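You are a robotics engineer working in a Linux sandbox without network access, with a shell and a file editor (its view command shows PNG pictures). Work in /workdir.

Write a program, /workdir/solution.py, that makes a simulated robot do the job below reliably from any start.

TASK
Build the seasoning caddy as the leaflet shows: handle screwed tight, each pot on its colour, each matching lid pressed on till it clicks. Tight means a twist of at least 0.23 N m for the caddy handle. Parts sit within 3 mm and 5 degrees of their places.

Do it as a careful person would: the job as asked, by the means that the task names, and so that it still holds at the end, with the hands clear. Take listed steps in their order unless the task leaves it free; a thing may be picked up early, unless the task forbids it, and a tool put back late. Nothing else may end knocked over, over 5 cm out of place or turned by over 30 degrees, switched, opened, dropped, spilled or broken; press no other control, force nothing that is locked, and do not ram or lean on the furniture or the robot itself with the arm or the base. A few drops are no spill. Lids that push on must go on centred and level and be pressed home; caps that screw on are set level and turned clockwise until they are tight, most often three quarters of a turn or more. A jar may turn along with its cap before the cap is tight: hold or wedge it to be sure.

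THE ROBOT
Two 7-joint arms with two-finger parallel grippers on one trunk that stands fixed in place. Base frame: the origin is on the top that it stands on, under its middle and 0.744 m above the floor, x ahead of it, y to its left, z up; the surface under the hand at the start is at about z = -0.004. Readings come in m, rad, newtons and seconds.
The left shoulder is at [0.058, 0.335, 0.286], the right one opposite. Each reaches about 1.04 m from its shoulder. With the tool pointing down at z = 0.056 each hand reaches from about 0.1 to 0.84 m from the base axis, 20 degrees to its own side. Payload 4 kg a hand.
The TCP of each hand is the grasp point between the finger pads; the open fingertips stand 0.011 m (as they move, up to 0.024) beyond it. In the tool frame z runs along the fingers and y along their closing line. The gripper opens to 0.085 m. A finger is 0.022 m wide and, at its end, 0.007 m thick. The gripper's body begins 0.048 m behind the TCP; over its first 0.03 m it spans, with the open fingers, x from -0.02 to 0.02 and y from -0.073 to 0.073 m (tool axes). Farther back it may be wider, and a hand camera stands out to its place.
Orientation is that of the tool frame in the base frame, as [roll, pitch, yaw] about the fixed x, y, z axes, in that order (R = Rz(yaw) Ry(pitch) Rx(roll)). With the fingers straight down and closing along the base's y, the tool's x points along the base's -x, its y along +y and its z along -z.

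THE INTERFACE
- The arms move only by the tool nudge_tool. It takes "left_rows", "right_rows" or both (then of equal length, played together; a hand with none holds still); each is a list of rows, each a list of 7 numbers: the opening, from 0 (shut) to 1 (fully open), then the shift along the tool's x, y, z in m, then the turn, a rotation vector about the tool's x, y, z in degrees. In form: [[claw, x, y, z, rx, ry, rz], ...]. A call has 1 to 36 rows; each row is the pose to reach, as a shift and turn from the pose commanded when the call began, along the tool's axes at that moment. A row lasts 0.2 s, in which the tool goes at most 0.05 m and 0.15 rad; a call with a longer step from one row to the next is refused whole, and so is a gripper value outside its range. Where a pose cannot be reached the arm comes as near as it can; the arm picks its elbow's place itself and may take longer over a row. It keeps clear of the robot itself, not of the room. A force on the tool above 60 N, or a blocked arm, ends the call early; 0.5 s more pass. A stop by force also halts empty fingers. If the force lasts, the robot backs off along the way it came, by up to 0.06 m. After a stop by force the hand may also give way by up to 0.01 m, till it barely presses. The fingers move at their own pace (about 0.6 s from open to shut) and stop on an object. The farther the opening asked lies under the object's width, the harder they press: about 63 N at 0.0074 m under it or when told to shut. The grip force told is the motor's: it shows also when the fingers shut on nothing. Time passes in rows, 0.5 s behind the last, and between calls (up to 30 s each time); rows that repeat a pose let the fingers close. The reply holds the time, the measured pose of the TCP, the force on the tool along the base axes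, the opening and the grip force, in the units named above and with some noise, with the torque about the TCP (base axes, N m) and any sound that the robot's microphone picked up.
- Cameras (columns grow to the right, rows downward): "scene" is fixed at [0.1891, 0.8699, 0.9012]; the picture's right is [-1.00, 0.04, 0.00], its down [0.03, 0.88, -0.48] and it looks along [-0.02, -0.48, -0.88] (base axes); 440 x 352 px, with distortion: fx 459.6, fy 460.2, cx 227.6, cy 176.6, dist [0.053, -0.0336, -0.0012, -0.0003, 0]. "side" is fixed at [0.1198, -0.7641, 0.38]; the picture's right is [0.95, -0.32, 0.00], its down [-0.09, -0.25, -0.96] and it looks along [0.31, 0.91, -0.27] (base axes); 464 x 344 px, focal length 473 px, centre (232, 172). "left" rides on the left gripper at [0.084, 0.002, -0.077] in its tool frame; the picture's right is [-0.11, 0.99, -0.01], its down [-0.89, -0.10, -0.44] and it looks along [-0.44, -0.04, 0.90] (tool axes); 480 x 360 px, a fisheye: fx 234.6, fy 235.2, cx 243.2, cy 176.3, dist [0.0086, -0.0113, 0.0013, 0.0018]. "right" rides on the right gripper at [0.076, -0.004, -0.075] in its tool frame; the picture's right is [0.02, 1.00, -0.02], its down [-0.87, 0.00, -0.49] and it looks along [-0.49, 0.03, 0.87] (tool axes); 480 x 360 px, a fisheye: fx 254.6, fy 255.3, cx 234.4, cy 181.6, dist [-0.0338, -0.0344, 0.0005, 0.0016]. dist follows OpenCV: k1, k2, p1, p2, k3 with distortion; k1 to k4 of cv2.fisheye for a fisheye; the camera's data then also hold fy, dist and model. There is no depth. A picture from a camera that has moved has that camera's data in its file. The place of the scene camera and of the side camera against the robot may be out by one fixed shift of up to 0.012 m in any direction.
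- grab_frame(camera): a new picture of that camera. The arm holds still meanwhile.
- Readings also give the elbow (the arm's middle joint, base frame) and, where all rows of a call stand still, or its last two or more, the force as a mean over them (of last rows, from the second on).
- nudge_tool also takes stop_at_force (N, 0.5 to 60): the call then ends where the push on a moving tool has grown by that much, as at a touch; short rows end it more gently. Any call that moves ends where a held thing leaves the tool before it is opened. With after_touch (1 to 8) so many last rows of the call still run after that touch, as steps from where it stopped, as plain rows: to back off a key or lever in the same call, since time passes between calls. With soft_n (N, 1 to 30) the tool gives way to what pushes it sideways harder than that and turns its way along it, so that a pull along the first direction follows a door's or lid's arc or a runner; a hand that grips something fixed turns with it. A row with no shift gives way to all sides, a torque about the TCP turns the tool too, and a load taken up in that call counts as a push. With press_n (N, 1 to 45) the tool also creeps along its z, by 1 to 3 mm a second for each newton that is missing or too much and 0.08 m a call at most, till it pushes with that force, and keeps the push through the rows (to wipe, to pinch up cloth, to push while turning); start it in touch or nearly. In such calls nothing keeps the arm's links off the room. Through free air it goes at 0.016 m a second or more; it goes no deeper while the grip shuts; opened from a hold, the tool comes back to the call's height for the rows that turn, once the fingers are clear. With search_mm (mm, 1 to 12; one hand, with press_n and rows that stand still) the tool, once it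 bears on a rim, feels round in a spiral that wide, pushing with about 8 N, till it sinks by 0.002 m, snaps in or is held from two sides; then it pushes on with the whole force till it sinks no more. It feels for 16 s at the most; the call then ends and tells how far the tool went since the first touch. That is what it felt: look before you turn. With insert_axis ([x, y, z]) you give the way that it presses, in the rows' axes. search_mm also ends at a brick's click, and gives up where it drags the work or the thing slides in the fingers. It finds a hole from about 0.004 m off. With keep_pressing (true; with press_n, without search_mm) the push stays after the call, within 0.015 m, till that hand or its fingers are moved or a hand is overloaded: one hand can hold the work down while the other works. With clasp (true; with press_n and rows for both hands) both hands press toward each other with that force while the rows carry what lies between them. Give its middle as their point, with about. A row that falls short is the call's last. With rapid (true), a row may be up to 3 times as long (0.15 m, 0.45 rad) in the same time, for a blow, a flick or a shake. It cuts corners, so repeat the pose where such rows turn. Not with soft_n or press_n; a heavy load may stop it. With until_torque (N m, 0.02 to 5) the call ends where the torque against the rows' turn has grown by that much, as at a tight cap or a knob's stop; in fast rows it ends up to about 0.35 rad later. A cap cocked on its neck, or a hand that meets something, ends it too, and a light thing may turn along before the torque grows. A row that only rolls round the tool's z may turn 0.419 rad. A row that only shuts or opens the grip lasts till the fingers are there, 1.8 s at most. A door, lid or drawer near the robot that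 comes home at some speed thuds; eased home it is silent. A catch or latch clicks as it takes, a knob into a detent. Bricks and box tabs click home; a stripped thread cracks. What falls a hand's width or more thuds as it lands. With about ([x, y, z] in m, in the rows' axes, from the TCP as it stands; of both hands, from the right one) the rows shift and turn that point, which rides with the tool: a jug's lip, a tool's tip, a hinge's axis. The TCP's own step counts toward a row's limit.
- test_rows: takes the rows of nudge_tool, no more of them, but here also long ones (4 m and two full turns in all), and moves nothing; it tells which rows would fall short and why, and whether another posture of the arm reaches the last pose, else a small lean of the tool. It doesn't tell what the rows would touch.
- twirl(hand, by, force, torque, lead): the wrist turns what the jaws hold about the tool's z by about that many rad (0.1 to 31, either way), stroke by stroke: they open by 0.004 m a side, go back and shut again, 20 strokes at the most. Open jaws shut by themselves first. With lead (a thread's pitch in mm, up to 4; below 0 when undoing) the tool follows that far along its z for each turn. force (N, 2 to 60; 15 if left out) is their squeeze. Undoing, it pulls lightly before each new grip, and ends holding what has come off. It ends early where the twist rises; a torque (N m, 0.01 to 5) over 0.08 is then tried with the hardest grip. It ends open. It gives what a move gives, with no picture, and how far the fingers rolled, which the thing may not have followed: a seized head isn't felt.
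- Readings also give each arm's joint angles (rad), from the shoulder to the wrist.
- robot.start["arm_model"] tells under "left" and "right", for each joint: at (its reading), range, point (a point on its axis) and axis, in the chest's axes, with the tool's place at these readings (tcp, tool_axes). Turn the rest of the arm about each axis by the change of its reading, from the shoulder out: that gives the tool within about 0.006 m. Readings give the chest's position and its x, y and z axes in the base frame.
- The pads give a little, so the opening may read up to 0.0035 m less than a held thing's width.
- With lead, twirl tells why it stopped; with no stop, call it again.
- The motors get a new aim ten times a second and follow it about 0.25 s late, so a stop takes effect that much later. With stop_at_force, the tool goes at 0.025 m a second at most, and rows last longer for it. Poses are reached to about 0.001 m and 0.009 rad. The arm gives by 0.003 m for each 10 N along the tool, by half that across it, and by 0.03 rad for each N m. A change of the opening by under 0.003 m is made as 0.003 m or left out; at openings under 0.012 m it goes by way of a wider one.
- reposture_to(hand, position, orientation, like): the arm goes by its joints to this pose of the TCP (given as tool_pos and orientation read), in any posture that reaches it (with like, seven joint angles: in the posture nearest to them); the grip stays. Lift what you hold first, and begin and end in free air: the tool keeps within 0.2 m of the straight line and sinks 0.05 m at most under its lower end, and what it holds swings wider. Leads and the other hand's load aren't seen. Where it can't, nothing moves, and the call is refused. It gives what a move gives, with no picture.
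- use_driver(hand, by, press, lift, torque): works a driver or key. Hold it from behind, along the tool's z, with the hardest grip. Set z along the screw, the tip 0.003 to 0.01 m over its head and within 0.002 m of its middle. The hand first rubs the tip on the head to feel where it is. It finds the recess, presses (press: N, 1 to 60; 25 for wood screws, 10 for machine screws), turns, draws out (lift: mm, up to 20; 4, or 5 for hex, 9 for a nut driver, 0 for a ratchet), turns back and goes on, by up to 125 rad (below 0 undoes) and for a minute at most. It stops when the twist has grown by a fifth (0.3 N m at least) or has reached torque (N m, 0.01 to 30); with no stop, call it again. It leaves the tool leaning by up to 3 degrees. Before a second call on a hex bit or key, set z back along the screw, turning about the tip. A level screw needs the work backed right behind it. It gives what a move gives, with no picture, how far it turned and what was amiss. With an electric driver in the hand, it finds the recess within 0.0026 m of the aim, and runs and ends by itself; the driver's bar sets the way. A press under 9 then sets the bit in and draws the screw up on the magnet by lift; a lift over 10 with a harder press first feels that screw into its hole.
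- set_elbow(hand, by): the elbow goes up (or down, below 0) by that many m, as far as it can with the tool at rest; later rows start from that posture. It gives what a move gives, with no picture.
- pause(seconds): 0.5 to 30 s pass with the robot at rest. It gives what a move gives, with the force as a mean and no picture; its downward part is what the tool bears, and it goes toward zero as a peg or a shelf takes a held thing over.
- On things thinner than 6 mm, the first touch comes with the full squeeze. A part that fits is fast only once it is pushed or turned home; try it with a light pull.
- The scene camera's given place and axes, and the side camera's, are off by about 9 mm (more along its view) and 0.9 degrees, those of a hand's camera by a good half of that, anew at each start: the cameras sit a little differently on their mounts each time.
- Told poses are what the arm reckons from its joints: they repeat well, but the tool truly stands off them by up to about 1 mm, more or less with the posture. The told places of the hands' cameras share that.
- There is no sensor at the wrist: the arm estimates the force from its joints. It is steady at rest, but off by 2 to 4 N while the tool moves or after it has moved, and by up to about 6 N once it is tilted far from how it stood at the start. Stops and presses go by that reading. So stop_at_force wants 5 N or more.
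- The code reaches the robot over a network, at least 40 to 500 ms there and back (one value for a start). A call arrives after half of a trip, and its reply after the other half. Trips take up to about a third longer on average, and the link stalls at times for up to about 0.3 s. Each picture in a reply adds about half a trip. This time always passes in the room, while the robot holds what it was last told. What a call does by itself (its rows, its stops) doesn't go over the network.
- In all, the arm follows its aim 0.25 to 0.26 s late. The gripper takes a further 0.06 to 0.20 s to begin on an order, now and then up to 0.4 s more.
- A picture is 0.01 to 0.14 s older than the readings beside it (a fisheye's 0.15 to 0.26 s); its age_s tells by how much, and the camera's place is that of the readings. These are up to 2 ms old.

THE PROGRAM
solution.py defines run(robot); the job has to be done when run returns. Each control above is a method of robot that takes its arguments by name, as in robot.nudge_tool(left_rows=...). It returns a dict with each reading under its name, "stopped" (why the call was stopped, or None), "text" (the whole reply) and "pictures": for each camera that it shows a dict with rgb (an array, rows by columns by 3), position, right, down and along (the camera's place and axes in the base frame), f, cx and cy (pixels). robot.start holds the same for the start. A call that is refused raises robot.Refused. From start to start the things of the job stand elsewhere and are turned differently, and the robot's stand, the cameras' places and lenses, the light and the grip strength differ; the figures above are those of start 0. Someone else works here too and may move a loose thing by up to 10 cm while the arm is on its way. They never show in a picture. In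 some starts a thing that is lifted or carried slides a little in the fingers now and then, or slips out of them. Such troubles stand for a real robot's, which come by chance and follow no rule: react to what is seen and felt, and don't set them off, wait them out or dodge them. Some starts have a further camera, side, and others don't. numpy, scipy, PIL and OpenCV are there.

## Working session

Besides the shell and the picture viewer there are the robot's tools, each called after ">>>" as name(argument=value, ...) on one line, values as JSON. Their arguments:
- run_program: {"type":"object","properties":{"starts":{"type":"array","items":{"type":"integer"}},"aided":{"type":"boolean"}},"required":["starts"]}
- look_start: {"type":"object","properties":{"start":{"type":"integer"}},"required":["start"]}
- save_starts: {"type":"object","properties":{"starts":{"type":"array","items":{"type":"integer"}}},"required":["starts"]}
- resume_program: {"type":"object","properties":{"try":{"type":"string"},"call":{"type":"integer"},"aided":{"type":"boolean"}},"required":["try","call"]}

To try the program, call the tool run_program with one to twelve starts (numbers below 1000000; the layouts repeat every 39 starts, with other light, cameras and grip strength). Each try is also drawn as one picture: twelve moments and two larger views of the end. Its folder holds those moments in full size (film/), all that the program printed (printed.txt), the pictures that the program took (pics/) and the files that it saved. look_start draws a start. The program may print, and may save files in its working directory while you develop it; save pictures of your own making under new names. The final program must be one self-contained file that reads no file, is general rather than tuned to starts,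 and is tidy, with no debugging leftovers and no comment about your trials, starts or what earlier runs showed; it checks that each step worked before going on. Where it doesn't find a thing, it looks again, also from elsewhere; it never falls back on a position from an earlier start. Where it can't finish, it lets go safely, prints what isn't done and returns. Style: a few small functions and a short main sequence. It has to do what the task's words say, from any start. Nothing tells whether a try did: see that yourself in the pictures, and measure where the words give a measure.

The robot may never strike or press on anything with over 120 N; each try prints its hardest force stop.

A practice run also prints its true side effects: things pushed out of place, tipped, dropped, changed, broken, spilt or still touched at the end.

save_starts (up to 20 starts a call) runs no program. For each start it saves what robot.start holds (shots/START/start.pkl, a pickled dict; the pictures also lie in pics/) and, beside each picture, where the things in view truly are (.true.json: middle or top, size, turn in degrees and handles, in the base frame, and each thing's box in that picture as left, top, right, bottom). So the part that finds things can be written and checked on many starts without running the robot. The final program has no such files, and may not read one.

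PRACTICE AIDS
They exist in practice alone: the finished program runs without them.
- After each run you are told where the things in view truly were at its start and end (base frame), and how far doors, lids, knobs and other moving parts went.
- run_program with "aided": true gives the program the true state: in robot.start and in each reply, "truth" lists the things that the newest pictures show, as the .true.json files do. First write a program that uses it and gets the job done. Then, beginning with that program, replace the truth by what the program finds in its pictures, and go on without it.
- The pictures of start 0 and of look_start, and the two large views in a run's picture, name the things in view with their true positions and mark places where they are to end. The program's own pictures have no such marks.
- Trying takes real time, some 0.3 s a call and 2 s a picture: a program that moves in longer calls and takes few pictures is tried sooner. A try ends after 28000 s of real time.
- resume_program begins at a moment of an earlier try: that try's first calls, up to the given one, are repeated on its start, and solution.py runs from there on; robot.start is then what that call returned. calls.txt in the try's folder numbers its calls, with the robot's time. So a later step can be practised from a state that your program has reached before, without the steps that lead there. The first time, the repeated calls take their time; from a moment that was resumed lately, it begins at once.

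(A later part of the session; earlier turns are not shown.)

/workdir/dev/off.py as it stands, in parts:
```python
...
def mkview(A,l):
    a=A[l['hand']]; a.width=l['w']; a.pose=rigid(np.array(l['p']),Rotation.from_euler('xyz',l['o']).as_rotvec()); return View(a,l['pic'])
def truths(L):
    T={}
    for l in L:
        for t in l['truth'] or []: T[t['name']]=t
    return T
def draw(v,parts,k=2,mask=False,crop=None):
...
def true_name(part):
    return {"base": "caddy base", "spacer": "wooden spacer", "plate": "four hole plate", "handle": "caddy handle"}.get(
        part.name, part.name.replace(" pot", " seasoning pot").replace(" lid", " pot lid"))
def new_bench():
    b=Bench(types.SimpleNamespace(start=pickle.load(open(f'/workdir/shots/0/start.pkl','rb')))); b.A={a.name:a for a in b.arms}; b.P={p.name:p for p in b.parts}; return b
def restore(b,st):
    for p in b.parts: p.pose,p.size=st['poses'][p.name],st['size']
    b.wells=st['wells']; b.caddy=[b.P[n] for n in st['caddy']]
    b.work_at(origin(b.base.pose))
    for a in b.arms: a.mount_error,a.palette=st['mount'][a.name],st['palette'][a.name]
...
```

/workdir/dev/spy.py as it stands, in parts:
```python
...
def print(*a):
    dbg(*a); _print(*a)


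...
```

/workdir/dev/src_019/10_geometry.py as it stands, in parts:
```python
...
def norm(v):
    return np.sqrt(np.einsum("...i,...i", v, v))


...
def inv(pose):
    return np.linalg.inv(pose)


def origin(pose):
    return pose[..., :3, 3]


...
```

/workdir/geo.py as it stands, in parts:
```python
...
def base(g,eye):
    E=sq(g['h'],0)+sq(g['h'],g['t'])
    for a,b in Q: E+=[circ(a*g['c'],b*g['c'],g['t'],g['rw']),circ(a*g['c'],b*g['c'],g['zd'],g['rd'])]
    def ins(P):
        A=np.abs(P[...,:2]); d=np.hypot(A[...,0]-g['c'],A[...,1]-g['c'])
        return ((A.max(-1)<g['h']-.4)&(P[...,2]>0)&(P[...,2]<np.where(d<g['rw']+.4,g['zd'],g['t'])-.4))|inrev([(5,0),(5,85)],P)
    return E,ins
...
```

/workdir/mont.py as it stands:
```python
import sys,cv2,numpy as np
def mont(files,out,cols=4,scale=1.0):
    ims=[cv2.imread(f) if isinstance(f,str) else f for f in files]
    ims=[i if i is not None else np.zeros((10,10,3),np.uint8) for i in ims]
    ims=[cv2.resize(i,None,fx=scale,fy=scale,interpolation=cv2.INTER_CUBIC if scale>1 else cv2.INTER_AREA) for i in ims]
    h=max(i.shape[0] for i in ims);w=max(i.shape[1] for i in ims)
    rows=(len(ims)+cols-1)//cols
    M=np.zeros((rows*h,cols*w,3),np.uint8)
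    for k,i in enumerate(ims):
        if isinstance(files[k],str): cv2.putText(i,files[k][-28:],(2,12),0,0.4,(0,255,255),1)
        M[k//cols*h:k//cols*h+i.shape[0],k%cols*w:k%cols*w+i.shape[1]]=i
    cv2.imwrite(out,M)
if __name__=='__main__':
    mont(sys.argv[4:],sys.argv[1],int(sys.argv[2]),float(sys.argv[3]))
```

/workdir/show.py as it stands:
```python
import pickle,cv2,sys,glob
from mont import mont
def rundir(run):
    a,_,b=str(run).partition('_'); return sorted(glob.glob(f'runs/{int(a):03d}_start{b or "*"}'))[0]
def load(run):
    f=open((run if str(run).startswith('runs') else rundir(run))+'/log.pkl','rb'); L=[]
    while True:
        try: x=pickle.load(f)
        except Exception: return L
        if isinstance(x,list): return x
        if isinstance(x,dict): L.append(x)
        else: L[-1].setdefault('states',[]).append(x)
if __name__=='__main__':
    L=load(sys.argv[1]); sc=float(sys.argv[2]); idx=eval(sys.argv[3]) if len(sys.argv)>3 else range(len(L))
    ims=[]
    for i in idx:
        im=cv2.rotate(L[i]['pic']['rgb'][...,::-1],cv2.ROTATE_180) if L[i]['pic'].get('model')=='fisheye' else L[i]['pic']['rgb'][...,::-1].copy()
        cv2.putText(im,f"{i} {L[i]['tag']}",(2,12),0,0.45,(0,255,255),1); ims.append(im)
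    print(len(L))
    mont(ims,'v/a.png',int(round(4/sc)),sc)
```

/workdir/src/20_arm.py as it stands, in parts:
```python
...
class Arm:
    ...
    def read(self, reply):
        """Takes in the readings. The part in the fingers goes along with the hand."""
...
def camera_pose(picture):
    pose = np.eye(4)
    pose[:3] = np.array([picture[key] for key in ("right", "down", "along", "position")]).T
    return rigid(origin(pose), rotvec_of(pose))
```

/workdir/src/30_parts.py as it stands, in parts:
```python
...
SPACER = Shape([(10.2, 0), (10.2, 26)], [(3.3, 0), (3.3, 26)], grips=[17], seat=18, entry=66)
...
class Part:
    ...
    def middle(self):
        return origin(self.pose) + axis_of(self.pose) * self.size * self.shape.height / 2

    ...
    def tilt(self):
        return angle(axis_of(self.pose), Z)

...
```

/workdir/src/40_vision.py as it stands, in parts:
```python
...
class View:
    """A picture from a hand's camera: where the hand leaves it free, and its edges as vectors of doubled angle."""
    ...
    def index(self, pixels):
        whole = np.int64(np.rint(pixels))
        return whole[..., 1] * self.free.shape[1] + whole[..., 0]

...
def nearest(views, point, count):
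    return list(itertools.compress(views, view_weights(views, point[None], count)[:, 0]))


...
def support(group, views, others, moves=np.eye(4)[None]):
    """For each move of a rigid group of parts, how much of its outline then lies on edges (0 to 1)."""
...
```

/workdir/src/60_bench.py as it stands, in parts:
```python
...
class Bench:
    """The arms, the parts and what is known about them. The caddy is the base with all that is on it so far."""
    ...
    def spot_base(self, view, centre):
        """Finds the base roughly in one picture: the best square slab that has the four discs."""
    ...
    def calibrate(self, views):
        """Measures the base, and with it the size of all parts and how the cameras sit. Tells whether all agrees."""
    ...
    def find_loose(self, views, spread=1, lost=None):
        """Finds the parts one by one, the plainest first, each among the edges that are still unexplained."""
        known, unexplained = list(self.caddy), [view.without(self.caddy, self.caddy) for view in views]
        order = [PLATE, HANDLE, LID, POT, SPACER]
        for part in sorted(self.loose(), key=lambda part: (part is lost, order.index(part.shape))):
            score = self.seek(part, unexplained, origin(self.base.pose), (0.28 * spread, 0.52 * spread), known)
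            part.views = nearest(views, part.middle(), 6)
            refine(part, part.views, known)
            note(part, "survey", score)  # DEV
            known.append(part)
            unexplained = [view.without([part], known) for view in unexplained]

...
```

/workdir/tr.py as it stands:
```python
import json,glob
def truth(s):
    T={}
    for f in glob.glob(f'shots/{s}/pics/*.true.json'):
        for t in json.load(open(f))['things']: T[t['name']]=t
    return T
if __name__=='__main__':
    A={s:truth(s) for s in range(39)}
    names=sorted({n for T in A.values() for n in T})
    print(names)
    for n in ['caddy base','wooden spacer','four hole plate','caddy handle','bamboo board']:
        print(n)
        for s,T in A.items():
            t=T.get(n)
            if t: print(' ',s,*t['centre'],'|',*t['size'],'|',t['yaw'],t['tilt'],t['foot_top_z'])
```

View /workdir/v/a.png

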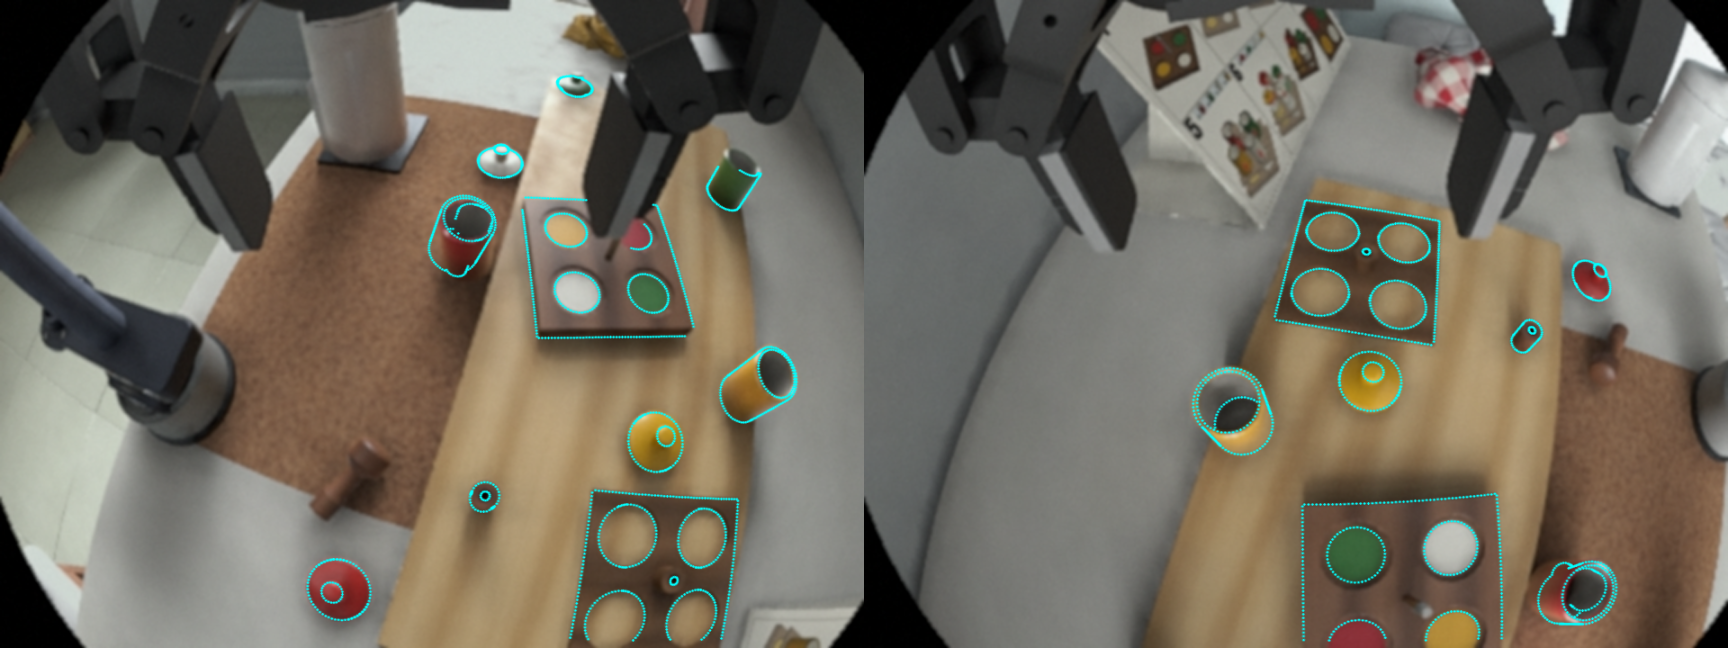

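```bash
cd /workdir && sed -i 's/order = \[PLATE, HANDLE, LID, POT, SPACER\]/order = [PLATE, LID, POT, HANDLE, SPACER]/' src/60_bench.py && cat > t25.py <<'E'
exec(open('dev/off.py').read())
import json
from tr import truth
def pics_scene(d,s):
    b=Bench(types.SimpleNamespace(start=pickle.load(open(f'shots/{s%39}/start.pkl','rb')))); b.A={a.name:a for a in b.arms}; VS=[]
    for f in sorted(glob.glob(d+'/pics/*.png')):
        n=f.split('_')[-1][:-4]
        if n not in b.A or '/000_' in f: continue
        pic=json.load(open(f[:-3]+'json')); pic['rgb']=cv2.imread(f)[...,::-1].copy(); a=b.A[n]; a.pose=camera_pose(pic)@inv(a.mount); VS.append(View(a,pic))
        if len(VS)==25: break
    return b,VS
def head(d):
    f=open(d+'/log.pkl','rb'); L=[]
    while len(L)<26:
        x=pickle.load(f)
        if isinstance(x,dict): L.append(x)
        else: st=x[2]
    return L[:25],st
D=sorted(glob.glob('runs/01[689]_start*')+glob.glob('runs/02*_start*'))
for d in D[int(sys.argv[1])::2]:
    s=int(d.split('start')[1]); o=[]
    try:
        L,st=head(d); b=new_bench(); VS=[mkview(b.A,l) for l in L]; T=truths(L)
        if not T:
            c=new_bench(); restore(c,st); T={true_name(p):dict(centre=p.middle(),tilt=p.tilt()) for p in c.parts}
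    except Exception:
        b,VS=pics_scene(d,s); T=truth(s)
        if len(VS)<25: continue
    def note(p,what,sc):
        t=T[true_name(p)]; e=(p.middle()-t['centre'])*1e3
        if not(norm(e)<5 and min(abs(p.tilt()-t['tilt']),abs(180-p.tilt()-t['tilt']) if p.shape is SPACER else 99)<8): o.append(f'BAD({p.name} {sc:.2f} {p.middle().round(3)} {e.round()} {p.tilt():.0f}/{t["tilt"]:.0f})')
        elif sc<0.42: o.append(f'{p.name} {sc:.2f}')
    ok=b.spot_base(VS[0],np.array([.32,origin(VS[0].pose)[1],.012])) and b.calibrate(VS[1:])
    if ok: b.find_loose(VS[1:])
    print(d[5:8]+d[14:],'' if ok else 'NOCAL',*o,flush=True)
E
python3 t25.py 0 > o1.txt 2>&1 & python3 t25.py 1 > o2.txt 2>&1; wait; cat o1.txt o2.txt | tr '\n' '|'
```

```text
01614 |01621 |01625  BAD(red lid 0.41 [ 0.24 -0.14  0.04] [ 60. 549.  30.] 149/24) BAD(yellow lid 0.66 [ 0.45 -0.33  0.02] [0. 1. 5.] 17/21) BAD(green pot 0.22 [ 0.45 -0.74  0.04] [ 128. -737.    5.] 9/0) red pot 0.33 BAD(spacer 0.33 [ 0.16 -0.31  0.  ] [ 20. -42.  -6.] 78/0)|01631 |01637 |0180 |01814 |01821 |01825 |01833 |0188  BAD(handle 0.45 [0.21 0.01 0.01] [ 1. -1.  4.] 91/83)|01944 |01950 |01955 |01962 |01970 |02079  BAD(red pot 0.71 [0.21 0.19 0.02] [ 7. -3. -2.] 0/16) BAD(handle 0.43 [ 0.18 -0.03  0.01] [ -33. -210.  -24.] 82/16)|02081  handle 0.41|02083 |02085 |02087 |01619 |01623 |01626 |01633 |0168  BAD(handle 0.45 [0.21 0.01 0.01] [ 1. -1.  4.] 92/83)|01810 |01819 |01823 |01826 |01837 |01941  BAD(handle 0.33 [ 0.21 -0.27  0.01] [ 8. -9.  5.] 88/83)|01949 |01953 |01958 |01968 |02078 |02080 NOCAL|02082 |02084 |02086 |
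```

```bash
cd /workdir && grep -h -m3 -E 'survey handle|refind handle|SOUGHT handle' runs/018_start8/dbg.txt runs/019_start41/dbg.txt | cut -c1-110; grep -n -m2 'calibrated' runs/020_start80/dbg.txt runs/016_start25/dbg.txt | cut -c1-140; grep -c . /dev/null; grep -h calibrated runs/01[6-9]*/dbg.txt runs/020*/dbg.txt | awk '{print $4}' | sort | uniq -c; cat > t26.py <<'E'
exec(open('dev/off.py').read())
L=load('20_80')[:26]; b=new_bench(); VS=[mkview(b.A,l) for l in L]
print(b.spot_base(VS[0],np.array([.32,origin(VS[0].pose)[1],.012])), b.base.middle()*1e3,b.base.size); ims=[draw(VS[i],[b.base],1) for i in (0,1,13)]
print(b.calibrate(VS[1:25]),b.wells,b.base.middle()*1e3,b.base.size,[(VS.index(v),round(support([b.base],[v],())[0],2)) for v in nearest(VS[1:25],b.base.middle(),10)])
ims+=[draw(VS[i],[b.base],1) for i in (25,1,13)]; mont(ims,'v/a.png',3,1.2)
E
python3 t26.py
```

```text
* survey handle pic24 [0.2062 0.0056 0.0127] tilt91.0 ERR[ 1.2 -1.4  3.7] tt83 0.45
* refind handle pic52 [0.2062 0.0059 0.0114] tilt89.1 ERR[ 0.2 -2.1  2.4] tt84 0.43
* SOUGHT handle pic52 [0.2058 0.0069 0.0098] tilt82.5 ERR[-0.2 -1.1  0.8] tt84 0.57
* survey handle pic24 [ 0.2074 -0.268   0.0137] tilt88.0 ERR[ 8.4 -9.   4.7] tt83 0.34
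* refind handle pic47 [ 0.207  -0.2677  0.012 ] tilt93.7 ERR[ 8.  -8.7  3. ] tt83 0.19
* SOUGHT handle pic47 [ 0.2263 -0.139   0.0354] tilt29.4 ERR[ 27.3 120.   26.4] tt83 0.32
runs/020_start80/dbg.txt:212:* calibrated base pic49 [ 0.3362 -0.2557  0.0463] tilt0.0  0.000927
runs/016_start25/dbg.txt:109:* calibrated base pic24 [ 0.2716 -0.3388  0.048 ] tilt0.0 ERR[ 0.6  0.2 -0. ] tt0 dyaw-0.3 0.001073228178619023
0
     34 pic24
      1 pic49
True [ 341.42 -269.81   49.39] 0.0009681030096732002
True {'green': array([36.1, 36.1,  0. ]), 'red': array([ 36.1, -36.1,   0. ]), 'yellow': array([-36.1,  36.1,   0. ]), 'white': array([-36.1, -36.1,   0. ])} [ 336.24 -255.66   46.57] 0.000927755076527317 [(1, np.float64(0.93)), (2, np.float64(0.97)), (3, np.float64(0.94)), (4, np.float64(0.96)), (8, np.float64(0.97)), (13, np.float64(0.96)), (14, np.float64(0.95)), (15, np.float64(0.9)), (16, np.float64(0.86)), (19, np.float64(0.97))]
```

View /workdir/v/a.png

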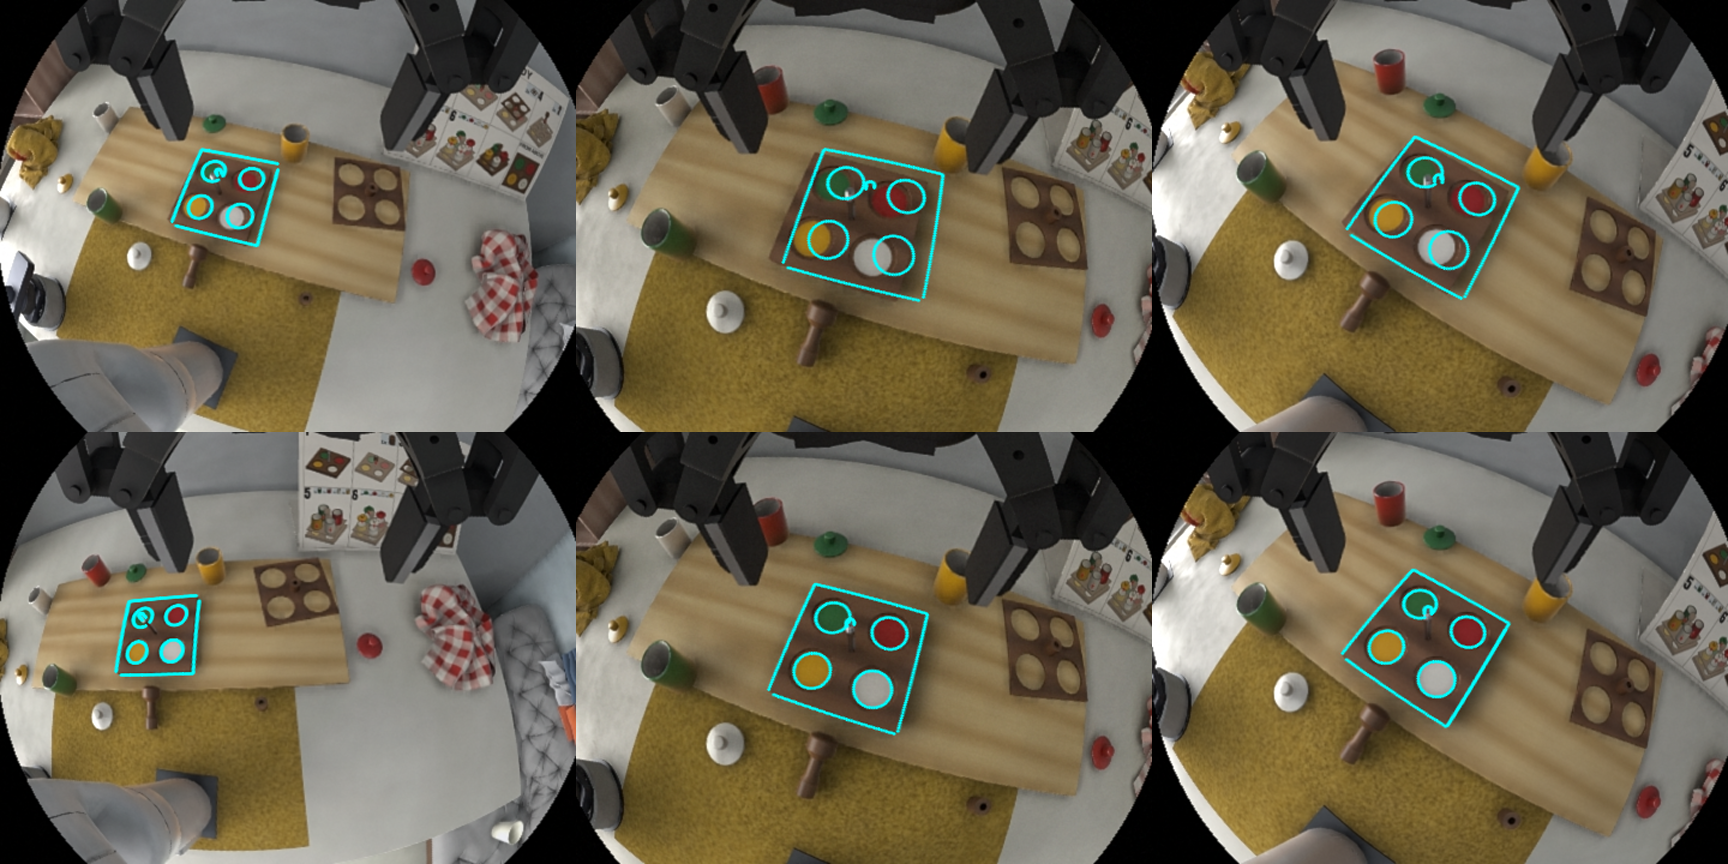

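```bash
cd /workdir && ls && cat build.sh && wc -l src/*.py && ls runs | tail -15
```

```text
__pycache__
build.sh
cal.pkl
cal3.pkl
dev
found0.pkl
found1.pkl
g1.py
g2.py
g3.py
geo.py
inhand.pkl
k1.py
lib0.py
mont.py
o0.txt
o1.txt
o2.txt
pics
pots.pkl
runs
shots
show.py
solution.py
src
start0
t1.py
t10.py
t11.py
t12.py
t13.py
t14.py
t15.py
t16.py
t17.py
t18.py
t19.py
t2.py
t20.py
t21.py
t22.py
t23.py
t24.py
t25.py
t26.py
t3.py
t4.py
t5.py
t6.py
t7.py
t8.py
t9.py
tr.py
v
#!/bin/bash
cd /workdir
if [ "$1" = final ]; then cat src/*.py | grep -v '# DEV$' > solution.py; else cat src/*.py $1 dev/spy.py > solution.py; fi
python3 -m py_compile solution.py && wc -l solution.py
  107 src/10_geometry.py
  201 src/20_arm.py
  166 src/30_parts.py
  323 src/40_vision.py
  121 src/50_plans.py
  212 src/60_bench.py
  303 src/70_steps.py
 1433 total
019_start55
019_start58
019_start62
019_start68
019_start70
020_start78
020_start79
020_start80
020_start81
020_start82
020_start83
020_start84
020_start85
020_start86
020_start87
```

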